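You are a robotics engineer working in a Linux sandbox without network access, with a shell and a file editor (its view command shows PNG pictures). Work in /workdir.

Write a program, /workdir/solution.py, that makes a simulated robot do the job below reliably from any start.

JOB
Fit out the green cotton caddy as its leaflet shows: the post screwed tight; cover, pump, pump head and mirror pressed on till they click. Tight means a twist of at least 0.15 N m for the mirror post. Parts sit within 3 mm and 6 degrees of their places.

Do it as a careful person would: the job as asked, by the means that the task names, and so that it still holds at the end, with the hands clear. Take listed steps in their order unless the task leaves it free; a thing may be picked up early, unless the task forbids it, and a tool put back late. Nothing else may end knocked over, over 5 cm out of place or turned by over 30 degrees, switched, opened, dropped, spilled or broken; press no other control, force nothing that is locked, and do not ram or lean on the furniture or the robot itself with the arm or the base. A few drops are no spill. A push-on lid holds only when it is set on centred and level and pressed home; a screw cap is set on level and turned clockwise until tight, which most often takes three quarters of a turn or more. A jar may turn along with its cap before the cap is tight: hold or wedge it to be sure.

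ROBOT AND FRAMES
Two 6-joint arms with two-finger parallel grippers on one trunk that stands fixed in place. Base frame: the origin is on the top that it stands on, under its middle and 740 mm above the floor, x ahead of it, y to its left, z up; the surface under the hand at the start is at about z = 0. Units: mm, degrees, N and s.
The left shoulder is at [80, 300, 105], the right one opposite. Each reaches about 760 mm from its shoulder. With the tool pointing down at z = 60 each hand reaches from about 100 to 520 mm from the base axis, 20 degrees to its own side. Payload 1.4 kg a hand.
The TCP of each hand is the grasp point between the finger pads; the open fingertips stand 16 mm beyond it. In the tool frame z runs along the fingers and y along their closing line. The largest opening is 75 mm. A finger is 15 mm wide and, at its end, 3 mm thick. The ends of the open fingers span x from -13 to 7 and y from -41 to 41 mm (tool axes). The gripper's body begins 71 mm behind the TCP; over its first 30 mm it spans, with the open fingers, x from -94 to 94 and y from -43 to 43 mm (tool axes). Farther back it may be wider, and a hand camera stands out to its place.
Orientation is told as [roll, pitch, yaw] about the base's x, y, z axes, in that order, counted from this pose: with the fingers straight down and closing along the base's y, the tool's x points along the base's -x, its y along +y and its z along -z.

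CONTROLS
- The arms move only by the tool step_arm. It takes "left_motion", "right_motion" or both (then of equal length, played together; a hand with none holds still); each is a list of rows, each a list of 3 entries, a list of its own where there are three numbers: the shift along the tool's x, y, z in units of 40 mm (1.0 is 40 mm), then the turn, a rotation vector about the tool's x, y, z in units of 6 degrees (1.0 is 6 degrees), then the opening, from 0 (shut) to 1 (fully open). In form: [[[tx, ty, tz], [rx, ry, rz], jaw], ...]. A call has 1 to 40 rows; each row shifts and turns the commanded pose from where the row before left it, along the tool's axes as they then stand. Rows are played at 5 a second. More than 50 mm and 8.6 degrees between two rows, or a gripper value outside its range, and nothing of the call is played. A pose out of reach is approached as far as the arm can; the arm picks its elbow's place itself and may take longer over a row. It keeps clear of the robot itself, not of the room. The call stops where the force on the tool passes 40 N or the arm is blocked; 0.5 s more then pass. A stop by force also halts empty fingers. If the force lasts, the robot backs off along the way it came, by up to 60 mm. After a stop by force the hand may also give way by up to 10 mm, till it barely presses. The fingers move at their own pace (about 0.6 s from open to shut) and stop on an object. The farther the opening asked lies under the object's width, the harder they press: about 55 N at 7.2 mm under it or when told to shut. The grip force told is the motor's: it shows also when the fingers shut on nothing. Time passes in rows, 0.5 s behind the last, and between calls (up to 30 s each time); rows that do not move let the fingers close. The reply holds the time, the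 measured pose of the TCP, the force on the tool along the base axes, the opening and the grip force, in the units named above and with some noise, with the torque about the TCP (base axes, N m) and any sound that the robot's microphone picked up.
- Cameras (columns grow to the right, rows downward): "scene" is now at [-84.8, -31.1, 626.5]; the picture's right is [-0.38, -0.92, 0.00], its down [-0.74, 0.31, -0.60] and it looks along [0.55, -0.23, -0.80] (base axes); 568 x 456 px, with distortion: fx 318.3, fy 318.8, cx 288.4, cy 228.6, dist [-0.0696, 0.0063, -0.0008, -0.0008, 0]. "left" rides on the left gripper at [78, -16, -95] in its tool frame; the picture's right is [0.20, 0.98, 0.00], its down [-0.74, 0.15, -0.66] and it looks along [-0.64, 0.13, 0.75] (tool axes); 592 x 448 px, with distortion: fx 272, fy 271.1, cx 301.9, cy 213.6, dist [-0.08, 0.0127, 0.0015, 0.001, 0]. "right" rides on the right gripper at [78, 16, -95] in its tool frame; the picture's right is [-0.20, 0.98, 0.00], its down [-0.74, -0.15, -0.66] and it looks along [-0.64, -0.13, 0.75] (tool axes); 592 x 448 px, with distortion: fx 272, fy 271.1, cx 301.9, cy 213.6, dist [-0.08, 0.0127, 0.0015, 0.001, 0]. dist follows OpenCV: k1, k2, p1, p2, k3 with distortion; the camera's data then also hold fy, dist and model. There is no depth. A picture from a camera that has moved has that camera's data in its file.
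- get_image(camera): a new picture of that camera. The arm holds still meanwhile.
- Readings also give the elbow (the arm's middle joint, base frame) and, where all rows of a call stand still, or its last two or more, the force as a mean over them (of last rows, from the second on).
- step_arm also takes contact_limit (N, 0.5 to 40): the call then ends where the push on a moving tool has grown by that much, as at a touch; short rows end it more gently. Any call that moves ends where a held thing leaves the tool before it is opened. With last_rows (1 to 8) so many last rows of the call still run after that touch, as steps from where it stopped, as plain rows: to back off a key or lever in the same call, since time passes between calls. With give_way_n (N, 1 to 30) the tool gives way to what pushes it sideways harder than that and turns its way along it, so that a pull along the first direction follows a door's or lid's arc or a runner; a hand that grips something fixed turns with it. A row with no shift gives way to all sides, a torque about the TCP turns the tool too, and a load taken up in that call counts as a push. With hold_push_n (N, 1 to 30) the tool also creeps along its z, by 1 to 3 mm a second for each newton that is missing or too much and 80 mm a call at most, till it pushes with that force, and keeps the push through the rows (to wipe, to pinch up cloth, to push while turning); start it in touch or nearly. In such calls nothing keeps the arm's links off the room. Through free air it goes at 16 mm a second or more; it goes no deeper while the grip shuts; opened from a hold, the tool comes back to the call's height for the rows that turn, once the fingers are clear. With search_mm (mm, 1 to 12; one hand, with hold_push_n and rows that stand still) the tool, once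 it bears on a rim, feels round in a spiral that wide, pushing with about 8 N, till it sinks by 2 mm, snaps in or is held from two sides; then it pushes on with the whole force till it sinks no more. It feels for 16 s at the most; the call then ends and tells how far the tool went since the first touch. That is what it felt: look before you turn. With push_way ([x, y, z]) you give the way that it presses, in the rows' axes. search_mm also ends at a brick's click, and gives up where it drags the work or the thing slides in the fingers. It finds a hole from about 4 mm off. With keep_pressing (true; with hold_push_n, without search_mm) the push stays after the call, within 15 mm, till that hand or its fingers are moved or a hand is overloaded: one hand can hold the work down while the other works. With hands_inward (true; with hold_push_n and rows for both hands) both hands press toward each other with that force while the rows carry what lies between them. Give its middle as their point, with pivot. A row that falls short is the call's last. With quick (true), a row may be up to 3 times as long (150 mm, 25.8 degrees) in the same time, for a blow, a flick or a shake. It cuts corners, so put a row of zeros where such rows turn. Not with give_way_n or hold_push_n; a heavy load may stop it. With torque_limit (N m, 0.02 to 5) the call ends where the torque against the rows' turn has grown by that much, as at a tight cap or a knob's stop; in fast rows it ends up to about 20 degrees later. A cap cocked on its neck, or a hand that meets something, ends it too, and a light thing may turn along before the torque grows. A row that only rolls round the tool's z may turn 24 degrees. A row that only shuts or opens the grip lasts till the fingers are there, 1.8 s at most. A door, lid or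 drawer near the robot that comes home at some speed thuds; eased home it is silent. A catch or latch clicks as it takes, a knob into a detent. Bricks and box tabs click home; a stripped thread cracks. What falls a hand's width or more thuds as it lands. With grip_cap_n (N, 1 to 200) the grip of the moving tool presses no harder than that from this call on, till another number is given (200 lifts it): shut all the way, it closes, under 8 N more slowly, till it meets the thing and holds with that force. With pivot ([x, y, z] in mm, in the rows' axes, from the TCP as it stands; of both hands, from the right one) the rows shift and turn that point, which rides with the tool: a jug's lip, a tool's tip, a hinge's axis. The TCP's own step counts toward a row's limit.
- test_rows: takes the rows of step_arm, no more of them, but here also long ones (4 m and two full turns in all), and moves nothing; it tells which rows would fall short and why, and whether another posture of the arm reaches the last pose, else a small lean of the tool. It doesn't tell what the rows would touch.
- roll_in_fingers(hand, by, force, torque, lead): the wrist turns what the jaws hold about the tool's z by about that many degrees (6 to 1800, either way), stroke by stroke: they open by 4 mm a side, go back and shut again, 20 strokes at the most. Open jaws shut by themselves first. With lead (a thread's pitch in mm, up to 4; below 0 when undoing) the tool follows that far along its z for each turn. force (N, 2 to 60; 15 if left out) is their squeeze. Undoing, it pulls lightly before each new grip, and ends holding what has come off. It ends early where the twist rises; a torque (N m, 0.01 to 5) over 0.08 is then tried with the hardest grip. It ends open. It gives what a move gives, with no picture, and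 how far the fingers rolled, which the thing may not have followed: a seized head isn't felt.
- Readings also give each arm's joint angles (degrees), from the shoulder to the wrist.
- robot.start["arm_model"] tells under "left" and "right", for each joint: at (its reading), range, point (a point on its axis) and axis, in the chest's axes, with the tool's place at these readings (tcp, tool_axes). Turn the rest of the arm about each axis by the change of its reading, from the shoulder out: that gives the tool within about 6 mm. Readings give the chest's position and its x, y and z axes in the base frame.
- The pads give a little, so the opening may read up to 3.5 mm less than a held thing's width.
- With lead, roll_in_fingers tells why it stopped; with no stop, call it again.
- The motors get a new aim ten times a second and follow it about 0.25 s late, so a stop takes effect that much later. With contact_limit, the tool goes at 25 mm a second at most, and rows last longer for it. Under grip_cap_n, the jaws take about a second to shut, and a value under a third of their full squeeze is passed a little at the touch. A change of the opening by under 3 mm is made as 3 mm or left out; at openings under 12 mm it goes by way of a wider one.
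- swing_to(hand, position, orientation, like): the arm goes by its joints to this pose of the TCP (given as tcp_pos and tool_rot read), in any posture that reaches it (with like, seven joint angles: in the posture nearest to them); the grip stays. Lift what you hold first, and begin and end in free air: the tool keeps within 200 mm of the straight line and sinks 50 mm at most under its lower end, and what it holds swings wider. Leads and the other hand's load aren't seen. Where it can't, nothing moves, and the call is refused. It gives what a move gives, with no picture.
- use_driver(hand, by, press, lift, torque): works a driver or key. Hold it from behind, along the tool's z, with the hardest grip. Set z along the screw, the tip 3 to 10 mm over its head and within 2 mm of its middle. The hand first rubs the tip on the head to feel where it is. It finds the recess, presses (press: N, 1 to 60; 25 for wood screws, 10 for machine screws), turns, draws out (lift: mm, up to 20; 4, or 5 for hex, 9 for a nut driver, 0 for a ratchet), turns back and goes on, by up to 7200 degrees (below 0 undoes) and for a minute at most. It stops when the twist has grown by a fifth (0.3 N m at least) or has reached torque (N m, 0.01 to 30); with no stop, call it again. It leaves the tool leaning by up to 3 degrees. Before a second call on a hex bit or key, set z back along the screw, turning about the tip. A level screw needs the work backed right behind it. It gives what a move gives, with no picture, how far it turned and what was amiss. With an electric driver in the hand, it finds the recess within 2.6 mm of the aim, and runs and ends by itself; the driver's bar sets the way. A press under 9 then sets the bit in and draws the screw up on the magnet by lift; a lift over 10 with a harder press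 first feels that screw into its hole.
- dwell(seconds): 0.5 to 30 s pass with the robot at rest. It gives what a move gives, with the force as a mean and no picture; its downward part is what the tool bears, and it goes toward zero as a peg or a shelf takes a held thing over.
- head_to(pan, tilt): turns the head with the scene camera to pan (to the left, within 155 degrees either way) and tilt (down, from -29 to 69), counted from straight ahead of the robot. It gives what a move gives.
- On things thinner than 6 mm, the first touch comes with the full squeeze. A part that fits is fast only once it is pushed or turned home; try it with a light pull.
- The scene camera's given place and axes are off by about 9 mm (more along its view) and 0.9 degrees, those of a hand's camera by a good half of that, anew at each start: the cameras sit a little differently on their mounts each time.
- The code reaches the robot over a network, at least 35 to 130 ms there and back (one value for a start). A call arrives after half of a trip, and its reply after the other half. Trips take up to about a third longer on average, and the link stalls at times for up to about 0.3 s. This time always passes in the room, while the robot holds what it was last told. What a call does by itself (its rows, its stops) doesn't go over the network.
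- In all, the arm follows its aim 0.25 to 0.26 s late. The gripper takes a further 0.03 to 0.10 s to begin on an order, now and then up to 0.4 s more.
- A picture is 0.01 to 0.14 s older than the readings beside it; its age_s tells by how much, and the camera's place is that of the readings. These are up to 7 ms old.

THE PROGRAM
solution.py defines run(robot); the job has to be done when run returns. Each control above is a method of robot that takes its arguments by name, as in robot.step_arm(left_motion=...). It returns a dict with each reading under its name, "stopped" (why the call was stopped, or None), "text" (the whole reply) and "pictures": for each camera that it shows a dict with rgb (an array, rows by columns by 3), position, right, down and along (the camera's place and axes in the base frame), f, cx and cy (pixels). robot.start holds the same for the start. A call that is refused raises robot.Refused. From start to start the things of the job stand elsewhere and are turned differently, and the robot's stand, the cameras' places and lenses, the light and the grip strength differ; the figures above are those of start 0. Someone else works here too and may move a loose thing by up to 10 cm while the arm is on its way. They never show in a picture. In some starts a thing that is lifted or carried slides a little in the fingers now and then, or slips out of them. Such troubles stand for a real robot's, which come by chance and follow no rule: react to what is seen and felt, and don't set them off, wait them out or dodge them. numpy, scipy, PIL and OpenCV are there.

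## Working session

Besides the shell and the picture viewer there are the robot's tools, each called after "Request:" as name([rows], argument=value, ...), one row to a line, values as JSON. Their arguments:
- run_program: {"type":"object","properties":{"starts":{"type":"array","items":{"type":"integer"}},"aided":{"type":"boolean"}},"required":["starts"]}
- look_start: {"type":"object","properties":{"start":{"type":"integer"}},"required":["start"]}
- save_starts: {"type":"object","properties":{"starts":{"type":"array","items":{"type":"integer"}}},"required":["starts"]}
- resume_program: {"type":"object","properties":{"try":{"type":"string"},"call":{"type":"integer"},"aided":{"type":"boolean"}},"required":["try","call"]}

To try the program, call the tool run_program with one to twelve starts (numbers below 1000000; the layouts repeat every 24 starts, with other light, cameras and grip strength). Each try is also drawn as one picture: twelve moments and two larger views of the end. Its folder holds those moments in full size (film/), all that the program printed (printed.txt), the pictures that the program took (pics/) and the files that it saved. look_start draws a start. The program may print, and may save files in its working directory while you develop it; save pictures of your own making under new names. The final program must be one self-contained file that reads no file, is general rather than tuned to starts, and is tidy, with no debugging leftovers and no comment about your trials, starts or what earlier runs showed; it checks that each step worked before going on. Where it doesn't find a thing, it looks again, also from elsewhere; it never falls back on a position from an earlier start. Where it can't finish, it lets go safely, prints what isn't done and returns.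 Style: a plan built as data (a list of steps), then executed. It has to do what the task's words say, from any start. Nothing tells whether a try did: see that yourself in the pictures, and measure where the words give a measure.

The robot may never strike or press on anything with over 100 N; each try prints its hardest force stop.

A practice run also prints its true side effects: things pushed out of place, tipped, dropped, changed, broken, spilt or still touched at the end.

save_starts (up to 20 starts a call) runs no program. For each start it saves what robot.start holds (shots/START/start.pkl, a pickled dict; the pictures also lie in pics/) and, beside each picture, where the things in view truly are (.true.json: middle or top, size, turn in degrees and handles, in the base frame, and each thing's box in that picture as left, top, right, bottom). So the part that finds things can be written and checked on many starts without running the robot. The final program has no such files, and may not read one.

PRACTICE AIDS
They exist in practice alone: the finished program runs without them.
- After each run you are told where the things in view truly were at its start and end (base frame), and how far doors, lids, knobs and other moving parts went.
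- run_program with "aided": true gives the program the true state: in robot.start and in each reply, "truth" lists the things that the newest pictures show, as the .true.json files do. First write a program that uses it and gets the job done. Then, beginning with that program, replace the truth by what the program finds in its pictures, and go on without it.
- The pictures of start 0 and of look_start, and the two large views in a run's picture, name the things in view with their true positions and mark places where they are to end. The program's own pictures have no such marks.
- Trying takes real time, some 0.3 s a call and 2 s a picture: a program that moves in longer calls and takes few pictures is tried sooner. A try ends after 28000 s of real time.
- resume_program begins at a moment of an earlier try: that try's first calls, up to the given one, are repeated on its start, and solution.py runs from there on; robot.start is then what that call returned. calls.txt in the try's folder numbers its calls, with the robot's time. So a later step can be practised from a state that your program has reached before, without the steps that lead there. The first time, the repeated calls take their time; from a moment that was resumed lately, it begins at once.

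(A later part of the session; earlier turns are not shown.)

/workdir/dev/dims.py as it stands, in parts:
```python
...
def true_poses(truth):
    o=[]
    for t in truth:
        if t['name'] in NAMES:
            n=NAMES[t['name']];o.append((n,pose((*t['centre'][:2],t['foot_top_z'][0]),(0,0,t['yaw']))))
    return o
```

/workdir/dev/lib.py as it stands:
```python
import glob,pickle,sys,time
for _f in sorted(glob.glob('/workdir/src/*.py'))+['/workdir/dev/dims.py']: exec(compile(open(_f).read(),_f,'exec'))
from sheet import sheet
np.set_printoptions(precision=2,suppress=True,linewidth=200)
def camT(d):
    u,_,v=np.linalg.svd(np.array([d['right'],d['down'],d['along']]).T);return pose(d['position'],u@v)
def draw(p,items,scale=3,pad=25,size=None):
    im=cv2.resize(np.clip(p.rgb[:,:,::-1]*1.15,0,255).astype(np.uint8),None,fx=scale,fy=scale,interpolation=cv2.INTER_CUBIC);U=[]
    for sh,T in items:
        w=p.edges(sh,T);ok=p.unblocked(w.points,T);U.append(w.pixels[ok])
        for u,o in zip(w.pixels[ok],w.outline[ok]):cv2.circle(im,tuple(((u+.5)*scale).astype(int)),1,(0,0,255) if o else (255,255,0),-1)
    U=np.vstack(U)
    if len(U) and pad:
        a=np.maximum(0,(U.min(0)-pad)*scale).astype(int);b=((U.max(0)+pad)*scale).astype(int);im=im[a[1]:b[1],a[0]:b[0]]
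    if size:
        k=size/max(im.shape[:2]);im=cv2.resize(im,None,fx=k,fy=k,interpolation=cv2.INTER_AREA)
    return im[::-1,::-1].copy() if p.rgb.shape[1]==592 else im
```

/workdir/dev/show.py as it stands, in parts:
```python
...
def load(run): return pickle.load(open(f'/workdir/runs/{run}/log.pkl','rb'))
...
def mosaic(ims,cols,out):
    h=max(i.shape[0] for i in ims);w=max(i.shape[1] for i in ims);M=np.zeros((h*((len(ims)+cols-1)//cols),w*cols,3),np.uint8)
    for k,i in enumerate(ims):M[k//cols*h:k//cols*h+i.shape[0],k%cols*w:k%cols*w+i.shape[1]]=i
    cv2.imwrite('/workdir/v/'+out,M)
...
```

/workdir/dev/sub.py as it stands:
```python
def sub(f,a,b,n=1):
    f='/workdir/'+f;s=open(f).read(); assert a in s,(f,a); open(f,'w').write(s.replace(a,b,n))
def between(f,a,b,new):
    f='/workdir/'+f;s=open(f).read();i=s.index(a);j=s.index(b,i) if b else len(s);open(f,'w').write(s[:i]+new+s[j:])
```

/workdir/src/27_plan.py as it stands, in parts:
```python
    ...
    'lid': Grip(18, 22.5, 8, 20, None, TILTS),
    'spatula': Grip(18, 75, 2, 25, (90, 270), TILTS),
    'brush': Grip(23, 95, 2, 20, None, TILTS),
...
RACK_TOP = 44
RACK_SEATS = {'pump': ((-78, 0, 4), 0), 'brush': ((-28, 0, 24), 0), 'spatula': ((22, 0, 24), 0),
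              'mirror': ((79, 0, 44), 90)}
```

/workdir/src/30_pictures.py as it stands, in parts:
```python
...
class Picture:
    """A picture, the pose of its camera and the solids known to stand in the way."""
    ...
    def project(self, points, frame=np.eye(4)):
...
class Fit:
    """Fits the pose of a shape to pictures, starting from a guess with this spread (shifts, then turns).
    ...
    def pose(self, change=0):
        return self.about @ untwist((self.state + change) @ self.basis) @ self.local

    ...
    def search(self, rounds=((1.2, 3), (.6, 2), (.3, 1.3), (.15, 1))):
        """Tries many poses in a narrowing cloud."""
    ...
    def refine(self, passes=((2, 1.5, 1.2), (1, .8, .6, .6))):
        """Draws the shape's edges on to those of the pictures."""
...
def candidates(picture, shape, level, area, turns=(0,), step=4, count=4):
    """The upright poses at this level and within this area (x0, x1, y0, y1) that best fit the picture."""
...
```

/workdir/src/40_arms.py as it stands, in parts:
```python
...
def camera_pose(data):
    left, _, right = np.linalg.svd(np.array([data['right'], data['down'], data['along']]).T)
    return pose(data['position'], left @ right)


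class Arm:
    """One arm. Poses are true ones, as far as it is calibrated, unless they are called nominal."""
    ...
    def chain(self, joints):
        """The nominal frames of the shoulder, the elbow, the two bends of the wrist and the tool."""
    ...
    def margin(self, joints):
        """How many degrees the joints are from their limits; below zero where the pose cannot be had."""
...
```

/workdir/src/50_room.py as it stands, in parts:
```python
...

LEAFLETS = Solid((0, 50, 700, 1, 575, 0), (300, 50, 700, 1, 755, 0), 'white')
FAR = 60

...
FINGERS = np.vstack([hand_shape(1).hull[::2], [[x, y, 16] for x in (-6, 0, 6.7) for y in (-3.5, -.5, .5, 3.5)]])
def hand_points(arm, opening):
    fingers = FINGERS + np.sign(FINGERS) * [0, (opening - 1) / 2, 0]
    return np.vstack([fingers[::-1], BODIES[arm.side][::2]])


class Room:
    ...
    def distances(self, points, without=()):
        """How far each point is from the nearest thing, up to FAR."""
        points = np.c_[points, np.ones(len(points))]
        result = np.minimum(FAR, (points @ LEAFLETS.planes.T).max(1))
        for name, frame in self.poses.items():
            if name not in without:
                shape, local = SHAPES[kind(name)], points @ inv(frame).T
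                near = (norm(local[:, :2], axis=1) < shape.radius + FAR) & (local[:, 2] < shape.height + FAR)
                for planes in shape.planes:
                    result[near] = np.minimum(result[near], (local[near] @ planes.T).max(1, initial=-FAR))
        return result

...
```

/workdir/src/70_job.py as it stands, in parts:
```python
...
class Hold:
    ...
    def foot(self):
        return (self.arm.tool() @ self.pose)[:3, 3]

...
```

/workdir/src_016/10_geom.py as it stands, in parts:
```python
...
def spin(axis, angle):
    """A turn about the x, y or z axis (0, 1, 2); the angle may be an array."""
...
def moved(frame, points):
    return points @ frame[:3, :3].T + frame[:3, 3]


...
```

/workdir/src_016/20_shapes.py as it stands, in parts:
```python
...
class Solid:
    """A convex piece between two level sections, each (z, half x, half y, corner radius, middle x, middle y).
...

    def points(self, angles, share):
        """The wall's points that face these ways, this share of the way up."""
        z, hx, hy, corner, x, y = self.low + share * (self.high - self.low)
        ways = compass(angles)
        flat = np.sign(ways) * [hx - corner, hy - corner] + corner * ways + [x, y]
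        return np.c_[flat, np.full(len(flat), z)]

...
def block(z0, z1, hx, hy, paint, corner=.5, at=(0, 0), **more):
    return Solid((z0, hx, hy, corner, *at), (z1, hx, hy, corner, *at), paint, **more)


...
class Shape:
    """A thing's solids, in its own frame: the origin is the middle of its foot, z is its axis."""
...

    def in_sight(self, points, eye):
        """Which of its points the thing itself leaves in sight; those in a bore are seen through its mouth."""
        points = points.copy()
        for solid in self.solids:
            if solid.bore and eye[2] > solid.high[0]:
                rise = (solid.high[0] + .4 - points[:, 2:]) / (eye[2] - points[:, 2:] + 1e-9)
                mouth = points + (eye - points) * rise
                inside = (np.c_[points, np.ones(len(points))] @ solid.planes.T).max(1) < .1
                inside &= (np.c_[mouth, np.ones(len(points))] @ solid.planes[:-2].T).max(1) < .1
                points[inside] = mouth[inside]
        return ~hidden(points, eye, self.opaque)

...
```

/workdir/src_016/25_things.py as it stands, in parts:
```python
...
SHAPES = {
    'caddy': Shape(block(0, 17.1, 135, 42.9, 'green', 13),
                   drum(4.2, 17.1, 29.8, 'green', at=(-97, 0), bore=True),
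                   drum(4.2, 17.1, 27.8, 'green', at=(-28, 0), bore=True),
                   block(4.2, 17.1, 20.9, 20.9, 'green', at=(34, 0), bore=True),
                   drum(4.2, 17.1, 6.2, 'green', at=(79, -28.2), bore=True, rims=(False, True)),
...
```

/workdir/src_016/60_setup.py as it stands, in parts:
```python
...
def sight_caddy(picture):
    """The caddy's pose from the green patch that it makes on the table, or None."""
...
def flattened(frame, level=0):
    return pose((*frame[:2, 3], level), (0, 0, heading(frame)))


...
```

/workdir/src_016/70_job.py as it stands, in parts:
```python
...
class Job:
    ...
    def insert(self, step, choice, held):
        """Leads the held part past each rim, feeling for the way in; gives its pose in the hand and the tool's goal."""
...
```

```bash
cd /workdir/dev; cat > /tmp/a.py <<'E'
import sys;sys.path.insert(0,'/workdir/dev')
from show import *
import re,collections
L=load('018_start6');D=L['tests']
print(collections.Counter(re.sub(r'[\d.]+','#',d[4])[:150] for d in D).most_common(6))
class R:pass
r=R();r.start=pickle.load(open('/workdir/shots/6/start.pkl','rb'));A={s:Arm(r,s) for s in('left','right')}
bad=np.array(['meet' in d[4] for d in D]);m=np.array([A[d[0]].margin(d[2]) for d in D])
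for lo in range(-8,14,2):k=(m>=lo)&(m<lo+2);print(lo,k.sum(),bad[k].sum())
for d,b,mm in zip(D,bad,m):
    if b and mm>2:
        a=A[d[0]];P=moved(d[1],hand_points(a,d[3]*75)[:len(FINGERS)])-a.foot[:3,3]*[1,1,0];i=np.argmin(norm(P[:,:2],axis=1))
        print(d[0][0],round(float(mm),1),d[2].round(),(d[1][:3,3]-a.foot[:3,3]*[1,1,0]).round(),P[i].round(),re.search(r'short by [\d.]+',d[4])[0])
E
python /tmp/a.py | head -50 | cut -c1-900
```

```text
[('every row is in reach', 752), ("right hand would fall short: row # (row #: the arm would meet the robot's body; short by # mm and # degrees; no clear posture reaches the last pose fr", 299), ("left hand would fall short: row # (row #: the arm would meet the robot's body; short by # mm and # degrees; no clear posture reaches the last pose fro", 284), ("left hand would fall short: row # (row #: the arm would meet the robot's body; short by # mm and # degrees; another posture of the arm reaches the las", 17), ("right hand would fall short: row # (row #: the arm would meet the robot's body; short by # mm and # degrees; another posture of the arm reaches the la", 16), ('right hand would fall short: row # (row #: joint # at its end (# is at the shoulder); short by # mm and # degrees; another posture of the arm reaches ', 8)]
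-8 66 54
-6 96 76
-4 90 73
-2 131 86
0 136 71
2 163 70
4 165 68
6 139 39
8 144 39
10 133 25
12 137 15
r 2.2 [ -2. -37. 154.  63.  71. -90.] [106.  10.  12.] [53. -1. 72.] short by 28.0
r 5.4 [ 76. -35. 150.  63.  82. -79.] [ 47. 106.  25.] [27. 62. 87.] short by 54.0
r 9.2 [ -47.  -25.  150.   63.   63. -107.] [111. -62.  12.] [ 59. -31.  81.] short by 4.0
r 12.2 [ 98. -20. 145.  51.  85. -49.] [ -2. 155.  18.] [-23. 104.  78.] short by 89.0
r 2.7 [-33. -52. 159.  61.  63. -67.] [ 99. -19.  12.] [33. 13. 62.] short by 81.0
r 10.8 [ 57. -35. 142.  67. 107.  72.] [ 78. 103.  60.] [ 49.  63. 119.] short by 7.0
r 10.3 [ 62. -31. 150.  47.  69. -56.] [ 53. 155.  25.] [15. 99. 79.] short by 9.0
r 3.5 [ 26. -34. 151.  63.  90.  71.] [73. 83. 25.] [37. 43. 86.] short by 37.0
r 5.1 [ 39. -37. 153.  62. 110.  84.] [97. 59. 18.] [43. 31. 76.] short by 28.0
r 9.9 [ 53. -40. 145.  68. 113.  74.] [94. 79. 60.] [ 44.  37. 113.] short by 12.0
r 5.8 [ 73. -23. 151.  22.  86.  -8.] [ 60. 218.  12.] [ 26. 187.  62.] short by 19.0
r 6.6 [ 53. -35. 143.  74. 115.  94.] [93. 73. 60.] [ 33.  40. 116.] short by 22.0
r 5.5 [  6. -42. 150.  69.  61. -84.] [96. 52. 40.] [41. 18. 92.] short by 35.0
r 7.5 [ 83. -44. 156.  60. 119.  75.] [57. 99. 18.] [26. 47. 67.] short by 32.0
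r 4.1 [ 54. -36. 136.  82.  76. -98.] [67. 91. 90.] [ 27.  51. 157.] short by 12.0
r 6.5 [ 83. -38. 148.  65.  75. -71.] [ 11. 117.  40.] [ 1. 48. 98.] short by 87.0
r 9.4 [ 16. -27. 146.  72. 123. 109.] [126. -22.  40.] [59.  0. 98.] short by 6.0
r 3.8 [-29. -36. 154.  62.  96.  95.] [109. -32.  12.] [ 39. -23.  77.] short by 24.0
r 5.4 [100. -31. 141.  78. 108. 113.] [ -7. 120.  60.] [  9.  65. 134.] short by 93.0
r 6.0 [  6. -34. 152.  61.  86. -86.] [118. -21.  18.] [54.  6. 81.] short by 13.0
r 8.9 [ 25. -36. 155.  59. 120.  86.] [120.   7.  12.] [54.  4. 66.] short by 16.0
r 6.8 [-13. -34. 153.  61.  95.  97.] [123.   4.  12.] [ 59. -22.  77.] short by 14.0
r 3.8 [  7. -38. 153.  62. 107.  79.] [110.   6.  18.] [54.  5. 77.] short by 27.0
r 4.8 [ 38. -34. 153.  57.  82. -64.] [99. 55. 12.] [38. 29. 72.] short by 22.0
r 9.8 [ 85. -29. 151.  59.  79. -95.] [ 22. 129.  12.] [ 2. 64. 78.] short by 80.0
r 4.3 [ 79. -36. 151.  64.  95.  81.] [ -6. 113.  25.] [-0. 64. 87.] short by 86.0
r 5.5 [ 85. -27. 148.  49.  81. -45.] [ 16. 148.  18.] [-11.  97.  76.] short by 70.0
r 10.5 [100. -20. 147.  35. 105.  40.] [-19. 201.  12.] [ 18. 142.  65.] short by 7.0
r 2.9 [ 24. -42. 158.  48.  62. -58.] [104.  95.  12.] [46. 61. 60.] short by 7.0
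r 3.9 [-11. -38. 137.  82.  97. 100.] [114.   2.  90.] [ 36. -13. 156.] short by 8.0
r 10.4 [ 95. -20. 136.  41.  98.  18.] [-12. 229.  60.] [ 27. 187. 113.] short by 5.0
r 2.6 [ 57. -27. 154.  24. 105.  25.] [136. 166.  12.] [131.  97.  60.] short by 19.0
r 12.9 [ 87. -36. 148.  59. 116.  71.] [ 41. 133.  40.] [21. 77. 91.] short by 6.0
r 2.9 [ -4. -37. 151.  64.  85. -76.] [102. -35.  25.] [ 53. -16.  87.] short by 29.0
r 5.3 [  63.  -33.  147.   72.   64. -102.] [ 18. 114.  40.] [ 12.  60. 104.] short by 75.0
r 8.1 [ 16. -35. 142.  70. 104.  81.] [119.  36.  60.] [ 60.  24. 120.] short by 10.0
r 3.8 [ 77. -36. 153.  58.  96.  50.] [  8. 106.  18.] [20. 49. 77.] short by 43.0
r 2.1 [ 78. -40. 144.  73.  75. -80.] [ 19. 104.  60.] [ 16.  42. 118.] short by 76.0Traceback (most recent call last):
  File "/tmp/a.py", line 13, in <module>
    print(d[0][0],round(float(mm),1),d[2].round(),(d[1][:3,3]-a.foot[:3,3]*[1,1,0]).round(),P[i].round(),re.search(r'short by [\d.]+',d[4])[0])
    ~~~~~^^^^^^^^^^^^^^^^^^^^^^^^^^^^^^^^^^^^^^^^^^^^^^^^^^^^^^^^^^^^^^^^^^^^^^^^^^^^^^^^^^^^^^^^^^^^^^^^^^^^^^^^^^^^^^^^^^^^^^^^^^^^^^^^^^^^^^
BrokenPipeError: [Errno 32] Broken pipe
```

```bash
cd /workdir/dev; cat > selfcol.py <<'E'
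from show import *
from scipy.optimize import minimize
L=load('018_start6');D=[d for d in L['tests'] if 'every row' in d[4] or ('meet' in d[4] and 'no clear' in d[4])]
class R:pass
r=R();r.start=pickle.load(open('/workdir/shots/6/start.pkl','rb'));A={s:Arm(r,s) for s in('left','right')}
bad=np.array(['meet' in d[4] for d in D]);W=np.array([d[3]*75 for d in D]);SG=np.array([1 if d[0]=='right' else -1 for d in D])
F=np.array([inv(A[d[0]].foot)@d[1] for d in D]);S=np.array([inv(A[d[0]].chain(d[2])[0])@d[1] for d in D])
names='bx by bz px py pz r3 b1 y1 z1 z2 cx cy cz fx fz'.split()
x0=np.array([55,55,20,55,105,-85,40,-94,45,-60,-130,98,34,-80,-35,-23.])
def dist(x,parts=False):
    bx,by,bz,px,py,pz,r3,b1,y1,z1,z2,cx,cy,cz,fx,fz=x
    P=np.array([(a,b*s,c,1) for s in(-1,0,1) for a,b,c in((7,40,16),(-13,40,16),(fx,48,fz),(b1,y1,z1),(b1,y1,z2),(cx,cy,cz),(cx,cy,-125))])
    f=np.einsum('nij,pj->npi',F,P)[...,:3];s=np.einsum('nij,pj->npi',S,P)[...,:3]
    def box(hx,hy,top):return np.maximum(np.maximum(abs(f[...,0])-hx,abs(f[...,1])-hy),f[...,2]-top).min(1)
    s[...,2]-=np.clip(s[...,2],0,260)
    d=np.array([box(bx,by,bz),box(px,py,pz),norm(s,axis=2).min(1)-r3])
    return d if parts else d.min(0)
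def loss(x):
    d=dist(x);return np.log1p(np.exp(np.where(bad,d,-d)/4)).sum()+(((x-x0)/20)**2).sum()
res=minimize(loss,x0,method='Powell');x=res.x;print(loss(x0),res.fun,dict(zip(names,x.round().tolist())))
d=dist(x)
for lo in range(-20,30,5):k=(d>=lo)&(d<lo+5);print(lo,k.sum(),bad[k].sum())
print(np.bincount(dist(x,1).argmin(0)[bad]))
for i in np.flatnonzero(bad&(d>8))[:14]:print(D[i][0][0],d[i].round(),D[i][2].round(),F[i,:3,3].round(),round(W[i]))
E
python selfcol.py
```

```text
956.5393181607101 392.87502860678677 {'bx': 65.0, 'by': 73.0, 'bz': -14.0, 'px': 80.0, 'py': 126.0, 'pz': -59.0, 'r3': 51.0, 'b1': -89.0, 'y1': 45.0, 'z1': -55.0, 'z2': -130.0, 'cx': 81.0, 'cy': 10.0, 'cz': -89.0, 'fx': -51.0, 'fz': -31.0}
-20 51 49
-15 60 54
-10 75 64
-5 121 67
0 85 31
5 86 20
10 91 10
15 61 3
20 66 3
25 92 0
[129 374  80]
r 9.0 [ 74. -30. 141.  49.  83. -19.] [ 45. 175. -45.] 73
r 11.0 [ 90. -37. 139.  50.  80. -18.] [-16. 186. -15.] 54
r 9.0 [ 62. -31. 150.  47.  69. -56.] [ 53. 155. -80.] 59
r 8.0 [ 92. -38. 139.  52.  80. -20.] [-20. 179. -15.] 45
r 15.0 [100. -20. 147.  35. 105.  40.] [-19. 201. -93.] 71
r 47.0 [ 95. -20. 136.  41.  98.  18.] [-12. 229. -45.] 43
r 41.0 [100.  -2. 131.  59. 107. 116.] [-31. 223. -87.] 49
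r 9.0 [116. -42. 140.  79. 122.  85.] [  2. 116. -15.] 71
r 21.0 [ 78.  -7. 137.  55. 100. 112.] [ 34. 211. -93.] 42
r 21.0 [ 90. -16. 145.  32.  94.  11.] [  4. 216. -93.] 74
r 38.0 [ 98.  -9. 137.  38.  85. -20.] [-32. 223. -87.] 47
r 11.0 [-21. -43. 154.  57.  66. -63.] [122. -12. -80.] 38
r 12.0 [ 35. -40. 155.  57. 114.  70.] [115.  42. -87.] 71
l 53.0 [ -85.   -9.  127.   66.   81. -111.] [   3. -225.  -45.] 33
```

```bash
cd /workdir; python dev/t5.py 0:spatula 1:spatula 8:spatula| sed 's/np.float64//g' | head -40
```

```text
0:spatula [ 361. -419.   24.] -15 seat [ 207.57 -263.52    3.  ] -101
  right 0 [((2.6), -105), (inf, None)]
  right 5 [((2.7), -105), (inf, None)]
  right 10 [((2.8), -105), (inf, None)]
  right 15 [((2.8), -105), (inf, None)]
  right 20 [((2.8), -105), (inf, None)]
  right 25 [((2.8), -105), (inf, None)]
  right 30 [((2.7), -105), (inf, None)]
  right 35 [((2.6), -105), (inf, None)]
1:spatula [ 293. -422.   24.] -6 seat [ 229.97 -257.11    3.  ] -95
  right 0 [((1.3), -96), (inf, None)]
  right 5 [((1.3), -96), (inf, None)]
  right 10 [((1.3), -96), ((7.3), -5)]
  right 15 [((1.3), -96), (inf, None)]
  right 20 [((1.3), -96), (inf, None)]
  right 25 [((1.3), -96), (inf, None)]
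  right 30 [((1.3), -96), (inf, None)]
  right 35 [((1.3), -96), (inf, None)]
8:spatula [ 418. -312.   24.] 20 seat [ 168.15 -152.14    3.  ] -112
  right 0 [((2.3), -70), ((3.0), 158)]
  right 5 [((2.0), -70), ((3.0), 158)]
  right 10 [((2.1), -70), ((3.0), 158)]
  right 15 [((2.2), -70), ((3.3), 158)]
  right 20 [((2.2), -70), ((2.3), -22)]
  right 25 [((2.1), -70), ((1.8), -22)]
  right 30 [((2.0), -70), ((1.6), -22)]
  right 35 [((1.9), -70), ((1.6), -22)]
  left 15 [(inf, None), ((2.9), -22)]
  left 20 [(inf, None), ((1.5), -22)]
  left 25 [(inf, None), ((1.0), -22)]
  left 30 [(inf, None), ((0.8), -22)]
  left 35 [(inf, None), ((0.8), -22)]
```

```bash
cd /workdir; sed -i "s/'spatula': Grip(18, 75, 2, 25, (90, 270), TILTS)/'spatula': Grip(4, 72, 2, 25, (0, 180), TILTS)/" src/27_plan.py
cat > dev/mkscenes.py <<'E'
from show import *
import json,os
S=[]
for r in sorted(glob.glob('/workdir/runs/01[6-9]_*')+glob.glob('/workdir/runs/0[2-9][0-9]_*')):
    L=load(os.path.basename(r))
    if L['pics'] and L['pics'][0]['data']['rgb'] is not None and L['pics'][0]['truth'] and L['pics'][0]['n']<12:
        P=L['pics'][0];st=int(r.split('start')[1])
        if st not in [s[0] for s in S]:S.append((st,dict(P['data'],rgb=cv2.imdecode(P['data']['rgb'],1)),P['truth']))
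pickle.dump(S,open('/workdir/dev/scenes.pkl','wb'));print([s[0] for s in S])
mosaic([np.ascontiguousarray(s[1]['rgb'][:,:,::-1]) for s in S[:4]],2,'s.png')
E
cd dev; python mkscenes.py
```

```text
[0, 1, 2, 3, 4, 5, 10, 11, 6, 7, 9]
```

View /workdir/v/s.png

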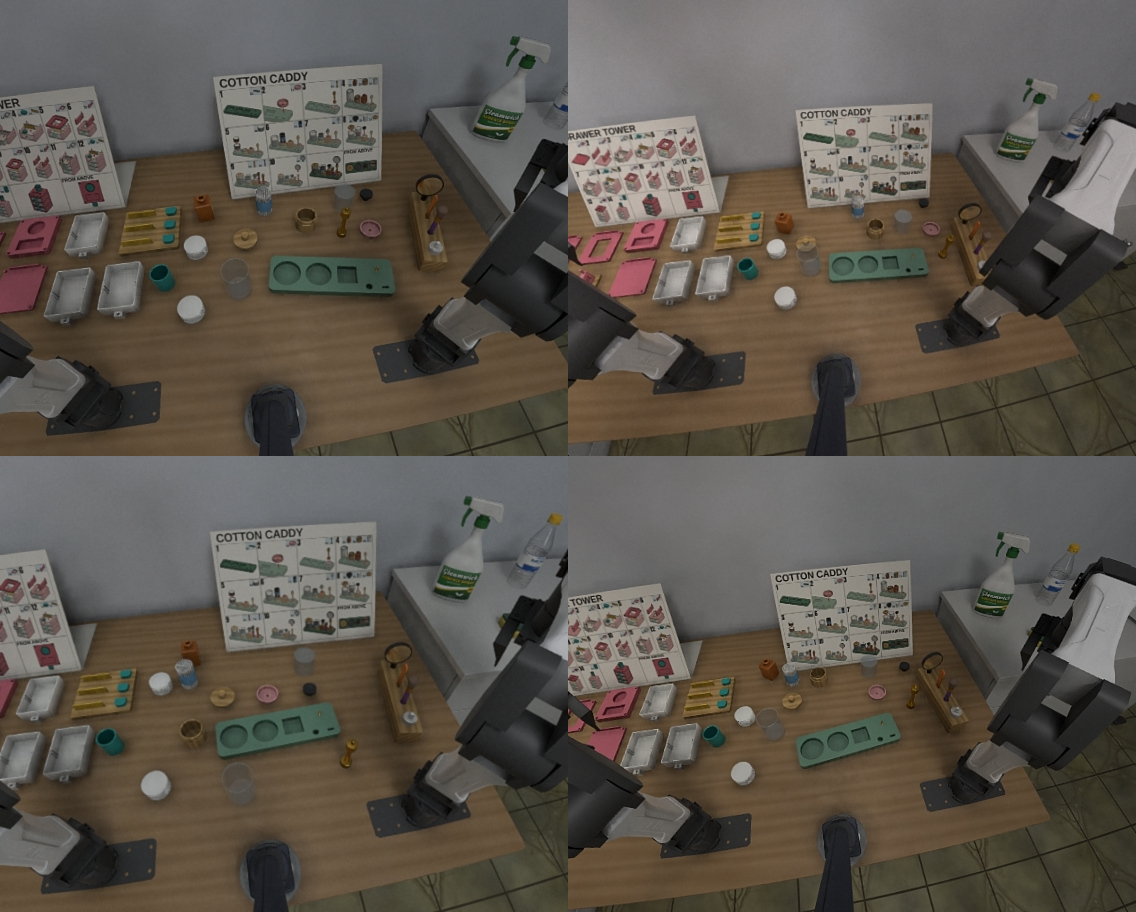

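```bash
cd /workdir/dev; python - <<'E'
from show import *
S=pickle.load(open('scenes.pkl','rb'))
for k,px in ((0,[(231.5,197.5),(382,187),(213,74),(382,65)]),(1,[(807-568,207),(930-568,198),(796-568,110),(932-568,103.5)]),(2,[(227,651-456),(375,636-456),(210,531-456),(376,521.5-456)])):
    d=S[k][1];p=Picture(d,camera_pose(d));C=sight_caddy(p);p.camera=dict(true_poses(S[k][2]))['caddy']@inv(C)@p.camera
    def f(x):
        T=pose((x[0],x[1],0),(0,0,x[2]))@spin(1,x[3]);return (p.project(np.array([[0,x[4],0],[0,-x[4],0],[0,x[4],x[5]],[0,-x[4],x[5]]]),T)-px).ravel()
    r=least_squares(f,[530,-100,0,30,210,297]);print(r.x,abs(r.fun).max())
    print(p.hue[[int(px[2][1]+4),int(px[0][1]-4)],[int(px[2][0]+130),int(px[0][0]+8)]])
E
```

```text
[ 524.7  -156.54   -1.91   34.17  210.64  311.16] 1.6895067473218432
[[ 5.26  0.01 -0.03]
 [ 5.24  0.01 -0.04]]
[ 513.25 -173.07   -3.53   33.98  211.71  302.15] 0.1134349874093914
[[ 4.93  0.01 -0.05]
 [ 5.26  0.03 -0.06]]
[ 546.54 -164.97   -1.53   31.74  210.66  301.82] 0.4859815879770508
[[ 5.3   0.01 -0.03]
 [ 5.23  0.01 -0.04]]
```

```bash
cd /workdir; cat > /tmp/e.py <<'E'
exec(open('/workdir/dev/sub.py').read())
f='src/20_shapes.py'
sub(f,'''    def points(self, angles, share):''','''    def placed(self, frame):
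        return Solid(self.low, self.high, self.paint, self.bore, self.rims, frame @ self.frame)

    def points(self, angles, share):''')
sub(f,'''    def in_sight(self, points, eye):''','''    def loaded(self, parts):
        """This shape with other shapes on it, given as pairs of shape and pose."""
        return Shape(*self.solids, *[s.placed(frame) for shape, frame in parts for s in shape.solids if not s.bore])

    def in_sight(self, points, eye):''')
sub('src/25_things.py',"""    'cup':""","""    'leaflet': Shape(block(0, 303, 1.5, 211, 'white', frame=spin(1, 33))),
    'cup':""")
between('src/27_plan.py',"RACK_SEATS =",None,"""RACK_SEATS = {'pump': pose((-78, 0, 4)), 'brush': pose((-28, 0, 24)), 'spatula': pose((22, 0, 24)),
              'mirror': pose((79, 0, 44), (0, 0, 90))}
""")
f='src/50_room.py'
sub(f,"LEAFLETS = Solid((0, 50, 700, 1, 575, 0), (300, 50, 700, 1, 755, 0), 'white')\n","")
sub(f,"result = np.minimum(FAR, (points @ LEAFLETS.planes.T).max(1))","result = np.full(len(points), float(FAR))")
E
python /tmp/e.py; cat > dev/d1.py <<'E'
from show import *
import json
S=pickle.load(open('/workdir/dev/scenes.pkl','rb'))
def prep(s):
    st,d,tr=s;p=Picture(d,camera_pose(d));C=sight_caddy(p);p.camera=flattened(C)@inv(C)@p.camera;tp=true_poses(tr)
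    E=flattened(C)@inv(dict(tp)['caddy']);return p,[(n,E@T) for n,T in tp]
AREA=(110,600,-480,330)
if __name__=='__main__':
  kinds=sys.argv[1].split(',')
  for k in kinds:
    print(k);t=time.time()
    for s in S:
        p,tp=prep(s);o=[]
        for sc,g in candidates(p,SHAPES[k],0,AREA,(0,30,60) if k=='bottle' else (0,)):
            m=Fit([p],SHAPES[k],g,[3,3,0,0,0,10*(k=='bottle')]).search().refine()
            n,T=min(tp,key=lambda a:norm((a[1]-m.pose)[:2,3]));d=norm((T-m.pose)[:2,3])
            o.append('%s %.2f/%.2f/%.2f'%('**%2.0f'%d if n==k and d<12 else (n[:4] if d<35 else '%d,%d'%tuple(m.pose[:2,3])),sc,m.edges,m.colour))
        print('  %2d'%s[0],' | '.join(o[:3]))
    print(' time',round((time.time()-t)/len(S),1))
E
cd dev; python d1.py tube,cover,head,pot,lid
```

```text
tube
   0 ** 2 1.27/0.59/0.93 | 551,6 0.81/0.64/0.99 | pads 0.72/0.29/0.50
   1 ** 8 1.08/0.65/0.74 | pads 0.79/0.32/0.50 | cove 0.76/0.34/0.52
   2 ** 2 1.19/0.41/0.97 | cove 0.76/0.37/0.63 | 570,18 0.76/0.59/0.99
   3 ** 3 1.19/0.56/0.90 | 108,-361 0.77/0.43/0.97 | pads 0.70/0.24/0.47
   4 ** 3 1.10/0.54/0.92 | cove 0.82/0.41/0.56 | 110,-370 0.81/0.40/0.91
   5 ** 5 1.35/0.66/0.95 | cove 0.80/0.39/0.66 | tube 0.77/0.39/0.84
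  10 ** 1 1.10/0.62/0.94 | cove 0.79/0.39/0.88 | 224,-467 0.77/0.45/0.77
  11 ** 2 1.12/0.58/0.86 | cove 0.78/0.36/0.55 | 584,61 0.74/0.55/0.99
   6 ** 4 1.09/0.53/0.88 | cove 0.82/0.33/0.60 | pads 0.77/0.31/0.52
   7 ** 1 1.20/0.48/0.95 | 262,222 0.87/0.32/0.86 | 296,-482 0.87/0.46/0.99
   9 ** 2 1.05/0.52/0.83 | pads 0.77/0.33/0.64 | 584,21 0.74/0.50/1.00
 time 1.5
cover
   0 tube 1.14/0.61/0.97 | pads 1.04/0.46/0.66 | ** 2 1.03/0.65/0.81
   1 ** 4 1.34/0.66/0.78 | pads 1.11/0.47/0.72 | tube 1.08/0.59/0.90
   2 ** 3 1.41/0.71/0.91 | pads 1.11/0.41/0.72 | tube 1.02/0.43/0.97
   3 tube 1.10/0.56/0.95 | pads 1.07/0.41/0.67 | ** 4 1.07/0.71/0.86
   4 ** 1 1.40/0.75/0.86 | tube 1.11/0.53/0.97 | pads 1.08/0.44/0.70
   5 ** 2 1.37/0.73/0.96 | tube 1.17/0.62/0.98 | pads 1.17/0.41/0.73
  10 ** 4 1.16/0.69/0.87 | pads 1.01/0.44/0.62 | tube 0.96/0.56/0.97
  11 ** 2 1.38/0.67/0.80 | tube 1.09/0.56/0.89 | pads 1.02/0.46/0.66
   6 ** 2 1.39/0.71/0.88 | pads 1.09/0.44/0.72 | tube 1.08/0.44/0.97
   7 tube 1.11/0.47/0.99 | ** 4 1.09/0.72/0.89 | pads 1.07/0.43/0.89
   9 pads 1.10/0.43/0.74 | ** 2 1.08/0.64/0.80 | pads 1.03/0.44/0.69
 time 1.4
head
   0 ** 2 1.33/0.77/0.72 | 143,-455 0.92/0.45/0.91 | 316,206 0.80/0.32/0.00
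   1 ** 5 1.18/0.70/0.65 | 149,-414 0.86/0.49/0.76 | 318,228 0.82/0.39/0.00
   2 ** 1 1.37/0.84/0.79 | 147,-444 0.97/0.47/0.92 | 182,-453 0.81/0.49/0.86
   3 ** 5 1.25/0.79/0.63 | 157,-436 0.96/0.58/0.91 | 308,317 0.77/0.38/0.00
   4 ** 2 1.20/0.76/0.61 | 166,-435 0.84/0.45/0.77 | 327,312 0.76/0.36/0.00
   5 ** 5 1.28/0.80/0.77 | 160,-416 0.97/0.52/0.88 | 322,242 0.78/0.30/0.00
  10 ** 4 1.40/0.77/0.76 | 111,-418 0.84/0.42/0.84 | 305,322 0.73/0.29/0.00
  11 ** 3 1.25/0.76/0.69 | 153,-445 0.92/0.45/0.83 | 596,-284 0.75/0.37/0.65
   6 ** 2 1.42/0.83/0.78 | 143,-452 0.91/0.54/0.94 | 178,-460 0.76/0.52/0.79
   7 ** 2 1.32/0.80/0.69 | 173,-425 0.90/0.51/0.83 | brus 0.76/0.35/0.00
   9 ** 2 1.28/0.77/0.69 | 313,216 0.84/0.37/0.00 | 141,-421 0.81/0.44/0.75
 time 1.2
pot
   0 ** 3 1.09/0.60/0.95 | lid 1.05/0.49/0.81 | 447,-477 0.74/0.47/0.88
   1 ** 3 1.05/0.59/0.95 | 371,-449 0.80/0.42/0.96 | pot 0.71/0.43/0.81
   2 ** 1 1.08/0.51/0.97 | lid 0.99/0.47/0.81 | 436,-398 0.82/0.42/0.84
   3 ** 5 1.15/0.63/0.93 | lid 1.05/0.53/0.84 | 444,-355 0.75/0.48/0.80
   4 ** 3 1.03/0.54/0.97 | lid 0.95/0.52/0.73 | 490,-404 0.78/0.48/0.88
   5 ** 3 1.07/0.57/0.96 | lid 1.04/0.52/0.82 | pads 0.69/0.34/0.00
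  10 ** 4 1.17/0.62/0.95 | lid 0.95/0.50/0.77 | 490,-362 0.80/0.44/0.88
  11 ** 2 1.17/0.66/0.96 | lid 1.00/0.51/0.84 | 467,-408 0.81/0.42/0.86
   6 ** 1 1.21/0.62/0.96 | 481,-398 0.83/0.52/0.90 | lid 0.80/0.46/0.58
   7 ** 2 1.12/0.52/0.99 | lid 1.00/0.47/0.84 | 558,-340 0.88/0.51/0.91
   9 ** 4 1.13/0.60/0.96 | lid 0.87/0.50/0.62 | pot 0.69/0.36/0.79
 time 1.1
lid
   0 ** 1 1.31/0.74/0.94 | pump 0.78/0.47/0.90 | pot 0.78/0.49/0.96
   1 ** 3 0.83/0.65/0.53 | pot 0.82/0.58/0.97 | pot 0.74/0.42/0.95
   2 ** 1 1.27/0.71/0.95 | pot 0.76/0.47/0.95 | pump 0.74/0.39/0.84
   3 ** 3 1.24/0.73/0.97 | pot 0.76/0.38/0.90 | pump 0.75/0.47/0.87
   4 ** 0 1.05/0.68/0.82 | 509,-410 0.82/0.50/0.95 | pump 0.69/0.36/0.85
   5 ** 3 1.23/0.76/0.96 | pump 0.78/0.54/0.89 | pot 0.74/0.36/0.95
  10 ** 1 1.22/0.72/0.90 | 511,-377 0.86/0.57/0.93 | pot 0.74/0.41/0.93
  11 ** 2 1.23/0.75/0.97 | pot 0.86/0.61/0.95 | 484,-424 0.83/0.56/0.93
   6 ** 2 1.03/0.67/0.69 | pot 0.82/0.53/0.94 | pump 0.75/0.36/0.88
   7 ** 3 1.21/0.72/0.95 | 586,-366 0.81/0.49/0.97 | pot 0.78/0.39/0.96
   9 ** 1 1.14/0.68/0.75 | pot 0.78/0.53/0.95 | pot 0.75/0.43/0.94
 time 1.2
```

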